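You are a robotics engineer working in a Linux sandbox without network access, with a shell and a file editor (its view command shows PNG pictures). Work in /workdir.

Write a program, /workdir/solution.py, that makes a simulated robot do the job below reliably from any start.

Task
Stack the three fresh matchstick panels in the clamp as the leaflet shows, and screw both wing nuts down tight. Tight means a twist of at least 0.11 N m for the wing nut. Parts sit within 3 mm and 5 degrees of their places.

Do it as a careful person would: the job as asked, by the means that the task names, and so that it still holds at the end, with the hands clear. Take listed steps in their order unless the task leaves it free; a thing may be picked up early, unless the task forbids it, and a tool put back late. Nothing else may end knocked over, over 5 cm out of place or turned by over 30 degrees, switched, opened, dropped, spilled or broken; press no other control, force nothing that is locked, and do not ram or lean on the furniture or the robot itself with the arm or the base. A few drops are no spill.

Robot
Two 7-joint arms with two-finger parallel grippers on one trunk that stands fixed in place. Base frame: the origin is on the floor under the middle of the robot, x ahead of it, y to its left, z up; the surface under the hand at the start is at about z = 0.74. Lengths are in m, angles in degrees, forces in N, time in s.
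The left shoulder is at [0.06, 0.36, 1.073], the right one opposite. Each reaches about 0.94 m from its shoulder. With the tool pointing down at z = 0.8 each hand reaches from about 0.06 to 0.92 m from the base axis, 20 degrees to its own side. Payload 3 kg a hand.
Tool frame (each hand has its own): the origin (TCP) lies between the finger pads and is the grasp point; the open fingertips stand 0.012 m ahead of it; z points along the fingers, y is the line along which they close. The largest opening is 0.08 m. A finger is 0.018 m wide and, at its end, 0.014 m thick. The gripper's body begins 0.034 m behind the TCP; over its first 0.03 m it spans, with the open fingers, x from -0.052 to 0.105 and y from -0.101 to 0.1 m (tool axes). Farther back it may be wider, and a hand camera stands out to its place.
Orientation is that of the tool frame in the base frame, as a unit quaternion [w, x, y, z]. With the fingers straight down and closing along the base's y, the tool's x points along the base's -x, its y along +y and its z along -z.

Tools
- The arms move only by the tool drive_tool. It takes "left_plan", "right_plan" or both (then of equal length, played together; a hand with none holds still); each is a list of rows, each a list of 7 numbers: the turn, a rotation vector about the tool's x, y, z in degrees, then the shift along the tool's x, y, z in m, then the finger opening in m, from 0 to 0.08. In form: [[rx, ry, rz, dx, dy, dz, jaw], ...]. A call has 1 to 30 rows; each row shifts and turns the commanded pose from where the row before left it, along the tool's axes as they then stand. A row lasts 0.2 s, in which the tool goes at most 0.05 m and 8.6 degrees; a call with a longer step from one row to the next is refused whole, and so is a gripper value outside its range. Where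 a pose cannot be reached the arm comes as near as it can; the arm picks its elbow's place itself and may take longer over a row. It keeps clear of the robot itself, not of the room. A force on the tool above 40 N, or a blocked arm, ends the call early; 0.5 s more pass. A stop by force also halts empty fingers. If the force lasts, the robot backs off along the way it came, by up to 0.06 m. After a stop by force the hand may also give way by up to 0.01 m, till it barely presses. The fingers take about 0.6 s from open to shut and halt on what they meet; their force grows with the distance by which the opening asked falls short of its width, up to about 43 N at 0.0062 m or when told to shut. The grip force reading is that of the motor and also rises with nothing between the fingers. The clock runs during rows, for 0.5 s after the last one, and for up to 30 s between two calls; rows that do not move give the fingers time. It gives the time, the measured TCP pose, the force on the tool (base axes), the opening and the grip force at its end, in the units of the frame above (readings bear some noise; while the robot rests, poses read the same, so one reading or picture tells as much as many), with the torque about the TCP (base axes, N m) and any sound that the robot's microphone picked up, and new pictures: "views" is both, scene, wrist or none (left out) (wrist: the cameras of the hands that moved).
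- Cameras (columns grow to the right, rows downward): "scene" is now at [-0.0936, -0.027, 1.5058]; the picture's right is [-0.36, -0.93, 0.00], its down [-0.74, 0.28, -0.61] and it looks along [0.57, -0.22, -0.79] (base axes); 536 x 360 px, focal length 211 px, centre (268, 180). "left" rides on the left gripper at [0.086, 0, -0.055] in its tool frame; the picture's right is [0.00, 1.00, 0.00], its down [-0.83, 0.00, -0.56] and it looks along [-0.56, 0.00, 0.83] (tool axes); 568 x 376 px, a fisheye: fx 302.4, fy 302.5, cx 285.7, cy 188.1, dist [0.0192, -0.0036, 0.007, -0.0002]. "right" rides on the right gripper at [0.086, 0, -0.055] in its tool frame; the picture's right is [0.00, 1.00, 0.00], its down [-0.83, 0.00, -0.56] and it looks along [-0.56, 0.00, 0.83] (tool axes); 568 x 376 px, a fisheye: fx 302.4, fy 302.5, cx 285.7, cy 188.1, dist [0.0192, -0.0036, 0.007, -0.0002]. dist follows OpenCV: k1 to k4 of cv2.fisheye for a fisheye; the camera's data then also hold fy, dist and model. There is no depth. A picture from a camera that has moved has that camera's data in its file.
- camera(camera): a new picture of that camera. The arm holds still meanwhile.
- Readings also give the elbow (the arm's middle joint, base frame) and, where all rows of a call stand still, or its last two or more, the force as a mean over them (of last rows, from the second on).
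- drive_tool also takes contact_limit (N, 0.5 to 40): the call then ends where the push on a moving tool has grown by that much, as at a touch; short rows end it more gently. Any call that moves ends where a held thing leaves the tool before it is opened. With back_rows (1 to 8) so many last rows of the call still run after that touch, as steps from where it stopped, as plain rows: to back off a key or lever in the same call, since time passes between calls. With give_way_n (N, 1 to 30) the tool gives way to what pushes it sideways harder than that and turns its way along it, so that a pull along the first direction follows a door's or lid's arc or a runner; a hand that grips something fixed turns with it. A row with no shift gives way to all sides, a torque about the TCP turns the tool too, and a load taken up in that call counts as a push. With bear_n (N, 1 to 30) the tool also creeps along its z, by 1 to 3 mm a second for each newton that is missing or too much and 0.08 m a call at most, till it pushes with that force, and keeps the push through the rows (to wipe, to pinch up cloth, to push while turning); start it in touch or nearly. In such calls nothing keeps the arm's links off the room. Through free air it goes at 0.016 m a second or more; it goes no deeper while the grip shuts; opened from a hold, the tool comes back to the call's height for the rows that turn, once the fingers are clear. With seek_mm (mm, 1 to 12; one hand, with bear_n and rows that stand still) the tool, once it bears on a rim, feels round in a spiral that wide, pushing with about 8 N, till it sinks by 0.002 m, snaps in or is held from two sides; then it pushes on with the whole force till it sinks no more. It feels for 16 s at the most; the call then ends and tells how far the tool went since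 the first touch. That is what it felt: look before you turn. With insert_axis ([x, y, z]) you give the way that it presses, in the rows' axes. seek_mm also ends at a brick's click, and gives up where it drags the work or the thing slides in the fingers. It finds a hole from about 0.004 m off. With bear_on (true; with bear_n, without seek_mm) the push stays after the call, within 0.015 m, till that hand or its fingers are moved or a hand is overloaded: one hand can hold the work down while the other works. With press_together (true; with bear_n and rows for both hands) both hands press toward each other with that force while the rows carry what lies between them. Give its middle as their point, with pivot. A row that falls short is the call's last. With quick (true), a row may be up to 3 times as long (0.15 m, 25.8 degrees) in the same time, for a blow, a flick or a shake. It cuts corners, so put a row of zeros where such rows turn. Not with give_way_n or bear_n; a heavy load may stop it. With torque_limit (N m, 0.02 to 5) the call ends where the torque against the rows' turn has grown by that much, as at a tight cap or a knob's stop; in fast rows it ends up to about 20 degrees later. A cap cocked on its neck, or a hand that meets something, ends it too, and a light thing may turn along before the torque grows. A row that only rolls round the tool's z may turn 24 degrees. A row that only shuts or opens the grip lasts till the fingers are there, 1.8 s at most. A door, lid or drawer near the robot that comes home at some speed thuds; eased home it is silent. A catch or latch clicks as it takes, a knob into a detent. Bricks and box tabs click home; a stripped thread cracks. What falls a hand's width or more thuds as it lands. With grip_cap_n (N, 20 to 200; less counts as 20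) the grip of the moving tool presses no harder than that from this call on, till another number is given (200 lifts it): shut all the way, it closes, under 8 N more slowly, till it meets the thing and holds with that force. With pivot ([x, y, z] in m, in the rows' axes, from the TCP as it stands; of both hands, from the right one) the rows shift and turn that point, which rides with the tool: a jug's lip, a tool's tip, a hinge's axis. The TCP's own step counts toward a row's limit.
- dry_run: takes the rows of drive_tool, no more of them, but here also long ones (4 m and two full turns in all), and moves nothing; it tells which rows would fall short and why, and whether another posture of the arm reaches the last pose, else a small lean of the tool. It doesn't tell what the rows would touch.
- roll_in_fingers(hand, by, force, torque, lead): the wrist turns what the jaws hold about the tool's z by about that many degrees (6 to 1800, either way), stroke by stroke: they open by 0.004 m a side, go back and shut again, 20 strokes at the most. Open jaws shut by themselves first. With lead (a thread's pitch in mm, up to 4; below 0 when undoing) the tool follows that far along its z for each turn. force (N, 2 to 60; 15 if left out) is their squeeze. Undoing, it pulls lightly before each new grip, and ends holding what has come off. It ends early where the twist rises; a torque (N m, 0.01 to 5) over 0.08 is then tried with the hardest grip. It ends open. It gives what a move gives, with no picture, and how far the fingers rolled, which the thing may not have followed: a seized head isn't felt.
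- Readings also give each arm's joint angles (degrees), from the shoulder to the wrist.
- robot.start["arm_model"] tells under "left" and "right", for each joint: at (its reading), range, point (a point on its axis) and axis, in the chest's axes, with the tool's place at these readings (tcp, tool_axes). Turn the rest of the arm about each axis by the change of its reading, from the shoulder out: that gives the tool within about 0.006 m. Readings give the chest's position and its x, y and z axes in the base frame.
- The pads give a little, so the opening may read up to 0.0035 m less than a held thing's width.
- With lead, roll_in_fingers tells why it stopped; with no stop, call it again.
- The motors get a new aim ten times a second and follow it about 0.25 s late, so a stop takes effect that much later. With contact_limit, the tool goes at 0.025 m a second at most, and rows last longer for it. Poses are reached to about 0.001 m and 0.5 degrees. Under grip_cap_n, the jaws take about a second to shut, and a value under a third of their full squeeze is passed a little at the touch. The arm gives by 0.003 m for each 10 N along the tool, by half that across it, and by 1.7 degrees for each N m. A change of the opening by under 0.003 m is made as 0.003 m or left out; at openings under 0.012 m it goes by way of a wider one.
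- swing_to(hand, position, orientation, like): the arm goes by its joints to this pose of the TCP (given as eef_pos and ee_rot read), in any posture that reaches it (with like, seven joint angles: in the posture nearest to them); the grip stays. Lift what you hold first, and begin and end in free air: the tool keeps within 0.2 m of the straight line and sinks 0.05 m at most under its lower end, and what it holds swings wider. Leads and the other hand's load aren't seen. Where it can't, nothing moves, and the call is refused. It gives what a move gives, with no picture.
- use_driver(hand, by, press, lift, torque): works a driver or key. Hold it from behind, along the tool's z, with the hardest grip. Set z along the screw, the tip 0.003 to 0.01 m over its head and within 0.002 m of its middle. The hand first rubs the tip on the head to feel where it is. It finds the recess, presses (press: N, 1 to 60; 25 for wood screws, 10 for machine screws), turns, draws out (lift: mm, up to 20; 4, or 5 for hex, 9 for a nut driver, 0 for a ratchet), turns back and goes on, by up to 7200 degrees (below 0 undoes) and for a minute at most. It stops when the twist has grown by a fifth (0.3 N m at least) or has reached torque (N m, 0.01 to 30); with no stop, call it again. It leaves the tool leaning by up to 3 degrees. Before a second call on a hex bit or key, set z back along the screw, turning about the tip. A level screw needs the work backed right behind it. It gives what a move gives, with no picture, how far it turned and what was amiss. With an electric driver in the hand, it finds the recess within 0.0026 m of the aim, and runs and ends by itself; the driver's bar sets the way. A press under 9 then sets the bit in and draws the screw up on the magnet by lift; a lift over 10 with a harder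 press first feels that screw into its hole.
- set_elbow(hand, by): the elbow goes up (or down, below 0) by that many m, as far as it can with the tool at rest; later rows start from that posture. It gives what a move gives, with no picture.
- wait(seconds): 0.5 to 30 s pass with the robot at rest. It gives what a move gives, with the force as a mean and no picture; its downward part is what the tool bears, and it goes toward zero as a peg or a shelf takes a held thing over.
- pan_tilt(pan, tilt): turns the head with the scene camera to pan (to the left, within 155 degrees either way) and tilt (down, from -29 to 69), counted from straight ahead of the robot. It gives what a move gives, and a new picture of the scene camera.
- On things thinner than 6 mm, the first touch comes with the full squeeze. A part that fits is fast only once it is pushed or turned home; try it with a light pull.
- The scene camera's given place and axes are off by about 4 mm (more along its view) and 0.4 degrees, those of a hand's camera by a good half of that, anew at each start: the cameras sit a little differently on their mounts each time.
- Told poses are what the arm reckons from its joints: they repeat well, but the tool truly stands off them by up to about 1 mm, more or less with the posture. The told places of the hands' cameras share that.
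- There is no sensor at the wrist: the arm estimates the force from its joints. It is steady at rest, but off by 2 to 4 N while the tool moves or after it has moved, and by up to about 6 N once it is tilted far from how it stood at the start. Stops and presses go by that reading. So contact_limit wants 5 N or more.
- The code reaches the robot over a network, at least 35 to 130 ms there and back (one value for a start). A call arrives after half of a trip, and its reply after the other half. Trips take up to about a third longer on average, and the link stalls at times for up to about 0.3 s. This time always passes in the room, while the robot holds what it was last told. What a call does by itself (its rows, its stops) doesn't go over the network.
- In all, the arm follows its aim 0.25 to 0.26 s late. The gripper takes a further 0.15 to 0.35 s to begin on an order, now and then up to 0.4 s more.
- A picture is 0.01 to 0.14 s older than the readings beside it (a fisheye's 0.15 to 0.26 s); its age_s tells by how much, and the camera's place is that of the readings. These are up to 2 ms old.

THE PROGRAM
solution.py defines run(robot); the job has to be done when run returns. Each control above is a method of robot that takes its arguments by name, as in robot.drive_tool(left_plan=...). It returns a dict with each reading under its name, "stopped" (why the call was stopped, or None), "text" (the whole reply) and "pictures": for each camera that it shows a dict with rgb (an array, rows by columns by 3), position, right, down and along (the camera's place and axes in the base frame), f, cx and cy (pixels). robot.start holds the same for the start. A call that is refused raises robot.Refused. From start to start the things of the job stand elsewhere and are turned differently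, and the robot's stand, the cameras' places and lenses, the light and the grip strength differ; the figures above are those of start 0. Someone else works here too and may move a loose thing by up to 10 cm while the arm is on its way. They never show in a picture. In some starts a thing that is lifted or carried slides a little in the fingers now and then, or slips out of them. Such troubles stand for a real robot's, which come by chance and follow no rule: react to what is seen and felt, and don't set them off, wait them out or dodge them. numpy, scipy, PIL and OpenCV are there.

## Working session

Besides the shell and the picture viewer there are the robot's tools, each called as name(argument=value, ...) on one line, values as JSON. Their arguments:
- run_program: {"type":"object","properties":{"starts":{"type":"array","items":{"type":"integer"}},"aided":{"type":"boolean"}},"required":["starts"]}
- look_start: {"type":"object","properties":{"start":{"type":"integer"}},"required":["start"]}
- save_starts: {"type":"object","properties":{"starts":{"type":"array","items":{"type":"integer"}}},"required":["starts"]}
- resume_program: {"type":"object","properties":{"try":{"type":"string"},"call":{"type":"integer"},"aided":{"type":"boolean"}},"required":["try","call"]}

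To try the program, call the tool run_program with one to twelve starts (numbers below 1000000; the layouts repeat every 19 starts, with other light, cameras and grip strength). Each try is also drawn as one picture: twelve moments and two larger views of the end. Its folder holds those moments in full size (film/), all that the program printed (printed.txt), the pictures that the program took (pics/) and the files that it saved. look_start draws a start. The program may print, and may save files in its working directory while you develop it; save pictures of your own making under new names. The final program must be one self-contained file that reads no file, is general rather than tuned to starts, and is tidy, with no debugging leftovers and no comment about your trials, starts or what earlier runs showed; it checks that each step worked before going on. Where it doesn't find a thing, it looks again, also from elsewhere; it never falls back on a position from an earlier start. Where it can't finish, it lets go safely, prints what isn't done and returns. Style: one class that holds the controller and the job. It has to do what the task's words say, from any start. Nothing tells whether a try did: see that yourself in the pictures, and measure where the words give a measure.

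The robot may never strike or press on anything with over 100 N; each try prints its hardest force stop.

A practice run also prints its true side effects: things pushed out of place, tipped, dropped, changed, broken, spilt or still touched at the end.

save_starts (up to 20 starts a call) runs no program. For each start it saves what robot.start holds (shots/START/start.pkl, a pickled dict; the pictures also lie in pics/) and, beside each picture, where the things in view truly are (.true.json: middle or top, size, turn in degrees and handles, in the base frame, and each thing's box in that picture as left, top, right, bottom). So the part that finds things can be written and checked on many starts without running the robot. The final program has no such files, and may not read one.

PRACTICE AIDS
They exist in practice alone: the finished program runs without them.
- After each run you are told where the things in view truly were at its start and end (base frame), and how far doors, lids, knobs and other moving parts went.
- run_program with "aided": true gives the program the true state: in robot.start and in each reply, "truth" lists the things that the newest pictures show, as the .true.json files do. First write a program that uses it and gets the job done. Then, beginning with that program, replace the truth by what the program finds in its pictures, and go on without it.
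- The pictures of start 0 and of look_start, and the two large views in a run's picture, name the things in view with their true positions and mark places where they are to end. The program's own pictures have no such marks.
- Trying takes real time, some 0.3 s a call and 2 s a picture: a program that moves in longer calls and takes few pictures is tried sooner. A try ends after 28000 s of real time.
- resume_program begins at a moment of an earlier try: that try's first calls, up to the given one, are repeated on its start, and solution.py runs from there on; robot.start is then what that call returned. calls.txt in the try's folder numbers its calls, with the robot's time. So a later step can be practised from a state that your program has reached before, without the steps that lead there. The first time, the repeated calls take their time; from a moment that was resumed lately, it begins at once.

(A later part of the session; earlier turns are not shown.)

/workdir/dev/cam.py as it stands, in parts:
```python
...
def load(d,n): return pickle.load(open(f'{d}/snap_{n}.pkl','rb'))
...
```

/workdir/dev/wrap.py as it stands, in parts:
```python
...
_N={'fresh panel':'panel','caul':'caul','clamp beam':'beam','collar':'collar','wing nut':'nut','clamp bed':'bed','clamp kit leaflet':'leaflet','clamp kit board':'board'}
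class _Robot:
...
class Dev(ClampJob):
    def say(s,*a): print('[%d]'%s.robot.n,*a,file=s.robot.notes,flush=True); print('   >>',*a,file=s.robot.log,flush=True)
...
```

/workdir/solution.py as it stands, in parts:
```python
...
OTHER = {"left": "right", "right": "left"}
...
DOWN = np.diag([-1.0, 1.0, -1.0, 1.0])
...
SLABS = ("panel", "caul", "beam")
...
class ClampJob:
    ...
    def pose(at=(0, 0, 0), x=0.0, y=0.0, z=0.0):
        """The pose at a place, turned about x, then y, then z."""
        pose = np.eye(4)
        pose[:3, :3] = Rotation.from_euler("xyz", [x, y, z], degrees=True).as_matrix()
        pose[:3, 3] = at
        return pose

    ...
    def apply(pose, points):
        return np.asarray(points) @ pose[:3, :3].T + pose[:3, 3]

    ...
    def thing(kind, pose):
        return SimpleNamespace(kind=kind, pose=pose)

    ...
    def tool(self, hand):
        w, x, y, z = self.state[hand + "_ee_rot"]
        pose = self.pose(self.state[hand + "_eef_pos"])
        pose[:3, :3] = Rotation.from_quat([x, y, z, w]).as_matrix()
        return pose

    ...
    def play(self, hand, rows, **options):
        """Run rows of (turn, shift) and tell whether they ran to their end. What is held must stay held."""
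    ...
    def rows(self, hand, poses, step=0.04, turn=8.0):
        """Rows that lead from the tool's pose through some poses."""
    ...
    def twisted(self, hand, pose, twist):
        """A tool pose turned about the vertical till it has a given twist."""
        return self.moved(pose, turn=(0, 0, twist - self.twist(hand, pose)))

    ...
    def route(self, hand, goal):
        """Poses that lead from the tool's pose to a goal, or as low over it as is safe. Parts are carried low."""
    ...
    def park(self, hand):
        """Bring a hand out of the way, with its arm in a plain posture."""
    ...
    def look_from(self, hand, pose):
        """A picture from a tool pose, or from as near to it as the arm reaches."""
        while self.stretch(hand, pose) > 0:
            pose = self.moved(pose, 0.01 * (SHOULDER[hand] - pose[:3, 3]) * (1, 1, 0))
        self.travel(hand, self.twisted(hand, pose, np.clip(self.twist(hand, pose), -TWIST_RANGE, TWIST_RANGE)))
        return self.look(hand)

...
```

View /workdir/start0/pics/000_scene.png

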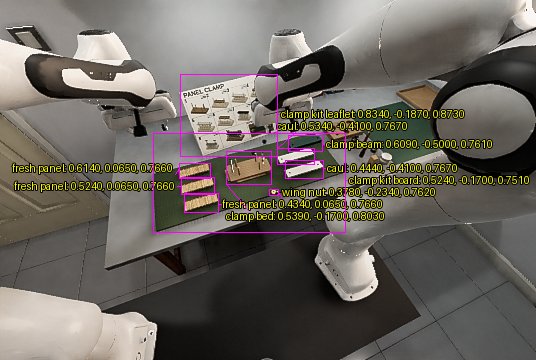

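```bash
cd /workdir && ls runs | head -60 | tr '\n' ' '; ls runs/001*/pics runs/001*; ls pics data; ls dev/*.png; cat runs/032_start13/notes.txt | cut -c1-220
```

```text
002_start1 003_start0 004_start0 005_start0 006_start0 007_start0 008_start0 009_start0 010_start0 011_start0 012_start0 014_start0 014_start1 014_start10 014_start11 014_start2 014_start3 014_start4 014_start5 014_start6 014_start7 014_start8 014_start9 015_start1 015_start12 015_start13 015_start14 015_start15 015_start16 015_start17 015_start2 015_start3 015_start4 015_start7 015_start8 016_start0 017_start0 018_start0 019_start0 020_start0 021_start0 022_start0 023_start3 024_start3 025_start3 025_start4 026_start3 027_start0 027_start1 027_start4 027_start9 028_start0 029_start0 030_start0 031_start18 031_start2 031_start5 031_start6 031_start7 031_start9 data:
0.pkl
1.pkl
10.pkl
11.pkl
12.pkl
13.pkl
14.pkl
15.pkl
16.pkl
17.pkl
2.pkl
3.pkl
4.pkl
5.pkl
6.pkl
7.pkl
8.pkl
9.pkl

pics:
dev/a.png
dev/b.png
dev/c.png
dev/m1.png
dev/m2.png
[0] == make_room putting on a panel t 0.0 real 0
[34] stock beam(673 -310 761 y90 t0), caul(583 -310 767 y90 t0), caul(493 -310 767 y90 t0), panel(484 165 766 y-90 t0), panel(664 165 766 y-90 t0), panel(574 165 766 y-90 t0), nut(494 -16 762 y177 t0), nut(437 -214 762 y
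[34] == advance putting on a panel t 69.3 real 128
[38] examined l panel (575 165 766) y-90.1 t0 err [ 1.1 -0.4 -0.2] y-0.1 truetilt 0 score 0.87
[39] grip l cost 0.5 w42 open64 pitch0 lean0 twist-25 z775.5
[49]  held [-0.4  0.9  0.2] [0 0 0] 0.56 e[-1.3  0.5 -0.3] held [-0.3  0.3 -0.7] [0 0 0] 0.64 e[-1.4  0.6  0. ] bed [-0.2  0.2  0. ] -0.45 0.84
[56] level True tilt 6.6 share 0.12 panel (589 -70 774) y-89.6 t7 err [ 0.2 -0.1  0. ] y0.4 truetilt 0
[58] == advance putting on a caul t 132.3 real 167
[64] examined r caul (494 -310 767) y90.0 t0 err [-0.4  0.3  0. ] y0.0 truetilt 0 score 0.99
[65] grip r cost 0.0 w42 open64 pitch0 lean0 twist40 z775.5
[75]  held [-0.2  0.  -0.5] [0 0 0] 0.92 e[0.1 0.7 0.6] held [0.1 0.8 0.5] [0 0 0] 0.96 e[-0.1  1.  -0. ] bed [-0.3 -0.7  0. ] 0.10 0.81
[79] level True tilt 0.1 share 0.95 caul (588 -71 783) y89.8 t0 err [-0.7  0.   0.6] y-0.2 truetilt 0
[81] == advance putting on a panel t 175.8 real 200
[88] examined l panel (665 165 766) y-89.8 t0 err [ 1.4 -0.4 -0.2] y0.2 truetilt 0 score 0.91
[89] grip l cost 0.0 w42 open64 pitch0 lean0 twist-28 z775.5
[100]  held [-0.4  1.  -0.9] [0 0 0] 0.87 e[-1.2  0.6 -0.7] held [-0.6 -0.2  0.2] [0 0 0] 0.81 e[-0.8  0.4 -1.3] bed [ 0.7 -0.1  0. ] 0.28 0.49
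[104] level True tilt 0.9 share 0.32 panel (591 -71 791) y-89.9 t1 err [ 1.6 -1.2 17.2] y0.1 truetilt 0
[106] == advance putting on a caul t 221.4 real 235
[113] examined r caul (584 -310 767) y90.0 t0 err [-0.2  0.3  0. ] y-0.0 truetilt 0 score 1.00
[114] grip r cost 0.0 w42 open64 pitch0 lean0 twist41 z775.5
[121]  bed [0. 0. 0.] 0.00 0.95
[141] stock beam(673 -310 761 y90 t0), caul(578 -304 767 y85 t0), panel(484 165 766 y-90 t0), nut(437 -214 762 y-4 t0), nut(494 -16 762 y176 t0), collar(436 -260 758 y44 t0), collar(747 216 745 y97 t0)
[145] examined r caul (580 -304 767) y85.2 t0 err [-0.4  0.3  0. ] y0.2 truetilt 0 score 0.77
[146] grip r cost 0.0 w42 open64 pitch0 lean0 twist35 z775.5
[157]  held [0.6 0.7 0.4] [0 0 0] 0.93 e[0.4 0.4 0.2] held [-0.7  0.5 -0.5] [0 0 0] 0.94 e[-0.2  1.4 -0.3] bed [-0.3  0.1  0. ] -0.57 0.55
[161] level True tilt 0.4 share 0.86 caul (589 -70 800) y89.7 t0 err [ 0.2  0.6 17.5] y-0.3 truetilt 0
[163] == advance putting on a panel t 339.3 real 335
[169] examined l panel (485 165 766) y-89.9 t0 err [ 0.9 -0.3 -0.2] y0.1 truetilt 0 score 0.87
[170] grip l cost 0.0 w42 open64 pitch0 lean0 twist-22 z775.5
[177]  bed [0. 0. 0.] 0.00 0.89
[195] stock beam(673 -311 761 y90 t0), panel(515 19 767 y-85 t9), nut(494 -16 762 y177 t0), nut(437 -214 762 y177 t0), collar(747 216 745 y-1 t0), collar(436 -260 758 y46 t0)
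[201] examined l panel (516 20 770) y-84.3 t12 err [ 1.  -0.4 -0.5] y0.7 truetilt 12 score 0.65
[202] grip l cost 1.6 w42 open64 pitch0 lean11 twist-4 z773.5
[213]  held [-0.8  0.5 -1. ] [ 2 -1  1] 0.63 e[-0.9  1.1 -0.9] held [-0.1  0.3 -0.1] [0 0 0] 0.76 e[-1.6  0.5 -0.6] bed [ 0.2 -0.3  0. ] 0.15 0.69
[222] level True tilt 32.1 share 0.34 panel (589 -73 822) y-90.0 t32 err [-0.2 -2.3 13.4] y0.0 truetilt 0
[224] == advance putting on a beam t 460.7 real 435
[230] examined r beam (674 -310 761) y90.0 t0 err [-0.4  0.2  0. ] y-0.0 truetilt 0 score 0.94
[231] grip r cost 0.0 w42 open64 pitch0 lean0 twist41 z765.5
[241]  held [-0.3  1.2 -1.3] [0 0 0] 1.00 e[-0.4  1.  -0.2] held [ 0.5 -0.7  5.6] [0 4 0] 0.95 e[-0.2  1.1 -0.6] bed [-0.7  0.5  0. ] -0.23 0.50
[246] level True tilt 0.6 share 0.95 beam (589 -70 821) y89.8 t1 err [-1.  -0.6  0. ] y-0.2 truetilt 0
[248] == advance putting on a collar t 504.9 real 471
[253] examined r collar (437 -260 758) y-3.2 t0 err [-0.3  0.5  0.5] y43.8 truetilt 0 score 0.98
[254] grip r cost 1.5 w22 open44 pitch0 lean0 twist-18 z766.5
[264]  held [-0.2  0.8 -0.1] [ 0  0 -1] 0.94 e[-0.1  0.6  0.2] held [-0.1 -0.5  0. ] [ 0  0 -1] 0.96 e[-0.3  1.1  0.4] bed [-0.2  0.1  0. ] 0.23 0.85
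[268] level True tilt 0.6 share 0.80 collar (589 2 836) y36.7 t1 err [-0.3 -0.2  0.9] y37.7 truetilt 0
[270] == advance putting on a collar t 540.3 real 503
[277] examined l collar (748 216 745) y140.4 t0 err [ 1.1 -0.5  0.5] y34.4 truetilt 180 score 0.98
[278] grip l cost 5.6 w22 open32 pitch0 lean10 twist62 z757.5
[288]  held [-1.1  1.2  3.5] [ -6  -1 -21] 0.68 e[-4.9  0.7  3. ] held [ 1.3  0.1 -1.2] [-1  0 -7] 0.69 e[-3.7  1.1  1.7] bed [ 1.2 -0.1  0. ] 0.20 0.77
[291] sink short 23.4 at 871.1
[293] level True tilt 5.4 share 0.57 collar (590 -145 833) y71.8 t5 err [ 1.  -3.4 -2.1] y47.8 truetilt 180
[295] == advance putting on a nut t 589.9 real 549
[302] examined r nut (437 -214 762) y-3.7 t0 err [-0.5  0.2  0.5] y0.3 truetilt 0 score 0.94
[303] grip r cost 0.0 w18 open40 pitch0 lean0 twist-70 z766.5
[329] stock nut(494 -16 762 y-3 t0), nut(438 -216 762 y177 t0)
[333] examined r nut (438 -216 762) y176.4 t0 err [-1.   0.3  0.5] y-0.6 truetilt 0 score 0.84
[334] grip r cost 0.0 w18 open40 pitch0 lean0 twist-69 z766.5
[346]  held [-0.4  0.5  0.4] [ 0 -5  0] 0.74 e[-0.4  0.2  0.8] held [-0.4  0.3  0.4] [0 0 1] 0.77 e[-0.6  0.4  0.3] bed [-1.4  0.6  0. ] -0.20 0.82
[349] sink short 8.6 at 863.3
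[349] == advance tightening a nut t 699.8 real 636
[411] resists False 5 steps z 855.1 w 17.1 0.29
[424] resists False 8 steps z 855.3 w 17.6 0.27
[433] resists True 4 steps z 855.0 w 17.5 0.59
[435] == advance putting on a nut t 854.5 real 868
[440] examined r nut (493 -16 762) y176.5 t0 err [-0.5  0.4  0.5] y-0.5 truetilt 0 score 0.91
[441] grip r cost 2.5 w18 open40 pitch0 lean0 twist-102 z766.5
[451]  held [-0.3  0.6 -0. ] [ 0 -1 -8] 0.75 e[-0.   0.9 -0.2] held [-0.6  0.2  0.1] [0 1 0] 0.76 e[-0.   1.1  0.5] bed [-0.  -0.6  0. ] -0.09 0.79
[454] sink short 9.5 at 863.0
[454] == advance tightening a nut t 889.7 real 898
[513] resists True 2 steps z 856.8 w 17.3 0.41
[515] == advance tightening a nut t 1010.2 real 1055
[520] on stud nut (589 2 851) y177.2 t0 err [-0.1 -0.5 -1.4] y0.2 truetilt 0
[528] resists True 2 steps z 855.3 w 17.6 0.61ls: cannot access 'runs/001*/pics': No such file or directory
ls: cannot access 'runs/001*': No such file or directory
```

```bash
cd /workdir && ls runs/002_start1 runs/002_start1/pics runs/003_start0/pics runs/004_start0/pics | head -80; ls runs/ | head -3; ls shots | head
```

```text
runs/002_start1:
pics

runs/002_start1/pics:
000_left.json
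000_left.png
000_right.json
000_right.png
000_scene.json
000_scene.png

runs/003_start0/pics:
000_left.json
000_left.png
000_right.json
000_right.png
000_scene.json
000_scene.png
002_right.json
002_right.png
004_right.json
004_right.png
006_right.json
006_right.png
009_right.json
009_right.png
011_right.json
011_right.png
013_right.json
013_right.png
016_right.json
016_right.png

runs/004_start0/pics:
000_left.json
000_left.png
000_right.json
000_right.png
000_scene.json
000_scene.png
003_right.json
003_right.png
006_right.json
006_right.png
009_right.json
009_right.png
011_right.json
011_right.png
015_right.json
015_right.png
017_right.json
017_right.png
021_right.json
021_right.png
023_right.json
023_right.png
025_right.json
025_right.png
028_right.json
028_right.png
030_right.json
030_right.png
035_right.json
035_right.png
039_right.json
039_right.png
040_left.json
040_left.png
042_left.json
042_left.png
044_left.json
044_left.png
050_left.json
050_left.png
052_left.json
052_left.png
002_start1
003_start0
004_start0
0
1
10
101
1010
11
1111
12
1212
13
```

```bash
cd /workdir && python3 -c "
import cv2,glob,numpy as np
fs=sorted(glob.glob('runs/003_start0/pics/0*_right.png'))[1:]
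ims=[cv2.resize(cv2.imread(f),None,fx=.6,fy=.6) for f in fs]
while len(ims)%4: ims.append(ims[0]*0)
cv2.imwrite('dev/a.png',np.vstack([np.hstack(ims[i:i+4]) for i in range(0,len(ims),4)]))
"
```

```text
(no output)
```

View /workdir/dev/a.png

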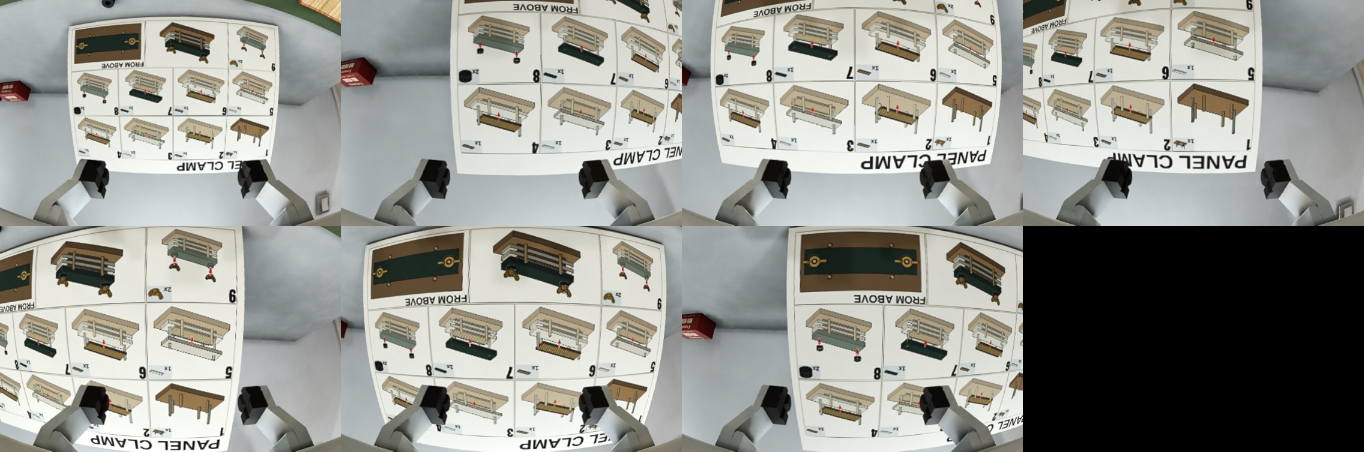

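```bash
cd /workdir && for d in runs/031_start5 runs/032_start12 runs/032_start13; do echo "## $d"; grep -n -B3 "left the tool\|leaves\|slipped\|is gone\|lost" $d/log.txt | cut -c1-260 | head -24; done; pip list 2>/dev/null | grep -i -E "mujoco|bullet|numba|torch|flake|lint|pycode"
```

```text
## runs/031_start5
113-68 r 16 {'contact_limit': 8} [0.3946, -0.3218, 0.7759] F [-0.3, 0.4, -0.6] T [0.07, -0.1, 0.17] w 0.064 j [ -1  13   3 -70] 152.1  
114-69 r 1 {'grip_cap_n': 35} [0.3946, -0.3218, 0.7759] F [-0.2, 0.5, -0.6] T [0.05, -0.09, 0.17] w 0.0412 j [ -1  13   3 -70] 153.9  
115-70 r 2 {} [0.3946, -0.3217, 0.796] F [1.4, 0.2, -4.4] T [-0.11, -0.09, 0.08] w 0.0412 j [ -6   8  10 -74] 154.9  
116:71 r 10 {} [0.4093, -0.1942, 0.8619] F [-1.3, -0.4, -1.5] T [0.02, -0.38, 0.01] w 0.0 j [  1  -2  24 -68] 156.8 stopped in row 6 (right hand): the held thing left the tool; the commanded pose is now the measured one 
--
215-127 l 16 {'contact_limit': 8} [0.4746, 0.1761, 0.7746] F [0.4, 3.0, -0.3] T [-0.36, 0.03, -0.08] w 0.064 j [  9  23  12 -54] 269.6  
216-128 l 1 {'grip_cap_n': 35} [0.4746, 0.1761, 0.7746] F [0.6, 2.9, -0.5] T [-0.34, 0.04, -0.09] w 0.0412 j [  9  23  12 -54] 271.5  
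217-129 l 2 {} [0.4733, 0.1759, 0.7947] F [-0.5, 2.5, 0.1] T [-0.32, 0.14, -0.12] w 0.042 j [  7  19  14 -56] 272.5  
218:130 l 12 {} [0.4731, 0.1758, 0.799] F [-1.5, 2.7, -0.3] T [-0.39, -0.06, -0.15] w 0.0 j [  7  18  15 -56] 273.1 stopped in row 1 (left hand): the held thing left the tool; the commanded pose is now the measured one 
## runs/032_start12
371-270 set_elbow right [-127.7, -21.0, 142.4, 122.7, 19.0, 41.9, -87.3] [0.2061, -0.2528, 1.3449] 482.7 None
372-271 camera 65
373-   >>  held [2.4 0.2 0.5] [ 0 -5 -6] 0.83 e[ 1.4  0.6 -2. ] held [-1.5 -0.3  3.7] [ 0 -2 -1] 0.86 e[-0.6  0.3  0.4] bed [0.2 0.5 0. ] -0.01 0.78
374:272 r 12 {} [0.5871, -0.1739, 0.8957] F [0.5, -2.0, -1.4] T [0.23, 0.06, 0.13] w 0.0103 j [-122  -21  142 -108] 484.5 stopped in row 5 (right hand): the held thing left the tool; the commanded pose is now the measured one 
--
413-301 camera 74
414-      lower; last share 0.92
415-302 r 22 {'contact_limit': 8} [0.6555, -0.1292, 0.7795] F [-1.0, -3.2, 0.5] T [0.14, -0.02, 0.27] w 0.0624 j [  18   39    2 -143] 557.3  
416:303 r 1 {'grip_cap_n': 20} [0.6568, -0.1288, 0.7837] F [-1.8, -1.0, 1.7] T [0.02, -0.11, 0.22] w 0.0187 j [  18   38    2 -143] 559.7 stopped in row 1 (right hand): the held thing left the tool; the commanded pose is now the measured one 
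## runs/032_start13
179-118 r 16 {'contact_limit': 8} [0.5838, -0.3218, 0.7767] F [0.4, -1.5, -0.6] T [0.26, 0.23, 0.17] w 0.064 j [-22  31  23 -65] 244.6  
180-119 r 1 {'grip_cap_n': 35} [0.5838, -0.3218, 0.7768] F [0.6, -1.4, -0.4] T [0.25, 0.24, 0.18] w 0.0414 j [-22  31  23 -65] 246.5  
181-120 r 2 {} [0.5839, -0.322, 0.7958] F [0.3, -0.5, -1.1] T [0.25, 0.3, -0.03] w 0.0414 j [-23  28  25 -66] 247.6  
182:121 r 12 {} [0.5709, -0.2846, 0.8983] F [0.0, 0.3, -0.6] T [0.17, 0.28, -0.12] w 0.0 j [-28  13  36 -72] 248.8 stopped in row 4 (right hand): the held thing left the tool; the commanded pose is now the measured one 
--
276-174 l 16 {'contact_limit': 8} [0.4852, 0.177, 0.7768] F [0.8, 0.8, 1.8] T [-0.12, 0.14, 0.16] w 0.064 j [-14  27  30 -36] 361.1  
277-175 l 1 {'grip_cap_n': 35} [0.4852, 0.1771, 0.7768] F [0.9, 0.8, 1.8] T [-0.14, 0.14, 0.16] w 0.041 j [-14  27  30 -36] 363.0  
278-176 l 2 {} [0.4851, 0.1778, 0.7968] F [2.0, 0.6, -0.3] T [0.01, 0.11, 0.15] w 0.041 j [-17  24  34 -39] 364.0  
279:177 l 10 {} [0.5158, -0.0083, 0.8671] F [1.3, 2.3, 0.0] T [-0.24, 0.2, 0.07] w 0.0 j [ -2  31  42 -31] 366.4 stopped in row 9 (left hand): the held thing left the tool; the commanded pose is now the measured one 
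--
469-      lower; last share 0.90
470-307 r 16 {'contact_limit': 8} [0.4377, -0.214, 0.7669] F [-0.7, -0.1, -0.4] T [0.24, 0.21, 0.07] w 0.04 j [-4 21 17 51] 613.6  
471-308 r 1 {'grip_cap_n': 20} [0.4377, -0.214, 0.7669] F [-0.8, -0.1, -0.4] T [0.24, 0.21, 0.08] w 0.0173 j [-4 21 17 51] 614.8  
472:309 r 2 {} [0.438, -0.2141, 0.7872] F [-0.1, -1.3, -0.6] T [0.18, 0.32, -0.05] w 0.0 j [-8 18 23 47] 616.0 stopped in row 2 (right hand): the held thing left the tool; the commanded pose is now the measured one 
```

```bash
cd /workdir && cat > dev/inj.py <<'EOF'

# ======== drops on purpose, to practise the recovery
import os as _os, json as _js
_Base=Dev
class Dev(_Base):
    def setup(s):
        cfg=_js.load(open('/workdir/dev/inject.json')); s.cfg=cfg; s.rng=np.random.default_rng()
        try:
            n=int(open('/workdir/dev/inject.n').read())
        except Exception: n=0
        open('/workdir/dev/inject.n','w').write(str(n+1))
        s.stages=list(cfg['stages'][n%len(cfg['stages'])]); s.armed=None; s.say('stages',s.stages)
    def put_on(s):
        k=len(s.stack)
        if k in s.stages:
            s.stages.remove(k); s.armed=[int(s.rng.choice(s.cfg['legs'])),s.rng.uniform(0,1)]
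        try: return super().put_on()
        finally: s.armed=None
    def drop(s,hand,rows):
        kind=s.held.kind; w=s.held.width; p=(np.linalg.inv(s.bed.pose)@s.tool(hand)@s.held.pose)[:3,3]*1e3
        s.held=None; s.armed=None; s.jaw[hand]=w+0.012; s.play(hand,rows+[[0]*6]); s.dropped=kind
        s.say('DROP',kind,'at bed frame',p); raise InterruptedError('dropped on purpose')
    def travel(s,hand,goal):
        if s.held and getattr(s,'armed',None):
            if s.armed[0]==0:
                s.park(OTHER[hand]); rows=s.rows(hand,s.route(hand,goal),0.02); k=int(s.armed[1]*(len(rows)-1))
                s.play(hand,rows[:k]); s.drop(hand,rows[k:k+2])
            s.armed[0]-=1
        super().travel(hand,goal)
    def sink(s,hand,level):
        if s.held and getattr(s,'armed',None) and s.armed[0]==0:
            z=s.tool(hand)[2,3]; super().sink(hand,z+(level-z)*s.armed[1]); s.drop(hand,[])
        return super().sink(hand,level)
    def survey(s):
        if not s.cfg.get('collect') or not s.bed: return super().survey()
        n0=s.robot.n; ts=s.take_stock; got=[]; s.take_stock=got.extend; super().survey(); del s.take_stock
        for tw in (-130,-85,-45,0,45,90,130):
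            s.look_from('right',s.twisted('right',s.pose((*s.bed.pose[:2,3],0.97))@DOWN,tw)@s.pose((0.06,0,0)))
        T=[t for t in s.robot.truth if _N.get(t['name'])==getattr(s,'dropped',None)]
        loc=[(s.apply(np.linalg.inv(s.bed.pose),t['centre'])*1e3,t['tilt'],t['yaw']) for t in T]
        s.say('LANDED',n0,s.robot.n,[(np.round(a).astype(int).tolist(),b,c) for a,b,c in loc if abs(a[0])<200 and abs(a[1])<150])
        if s.dropped in SLABS: raise RuntimeError('enough')
        s.stack.append(s.thing(s.dropped,s.pose((0.5,0.6,0.75))))
        if len(s.stack)==10: raise RuntimeError('enough')
_run=run
def run(robot):
    t=_t.time(); j=Dev(_Robot(robot)); j.setup()
    try: j.run()
    except Exception: print(_tb.format_exc())
    print('calls',j.robot.n,'pics',j.robot.pics,'real %.0f'%(_t.time()-t))
EOF
cat > dev/mki.sh <<'EOF'
#!/bin/bash
cd /workdir; cat src/*.py dev/wrap.py dev/inj.py > solution.py; python3 -m py_compile solution.py && echo built; echo 0 > dev/inject.n
EOF
chmod +x dev/mki.sh; echo '{"collect":1,"legs":[1,1,2,2,2],"stages":[[0],[1],[2],[5],[6,7,8,9],[0],[1],[3],[4],[5],[6,7,8,9],[2]]}' > dev/inject.json; dev/mki.sh
```

```text
built
```

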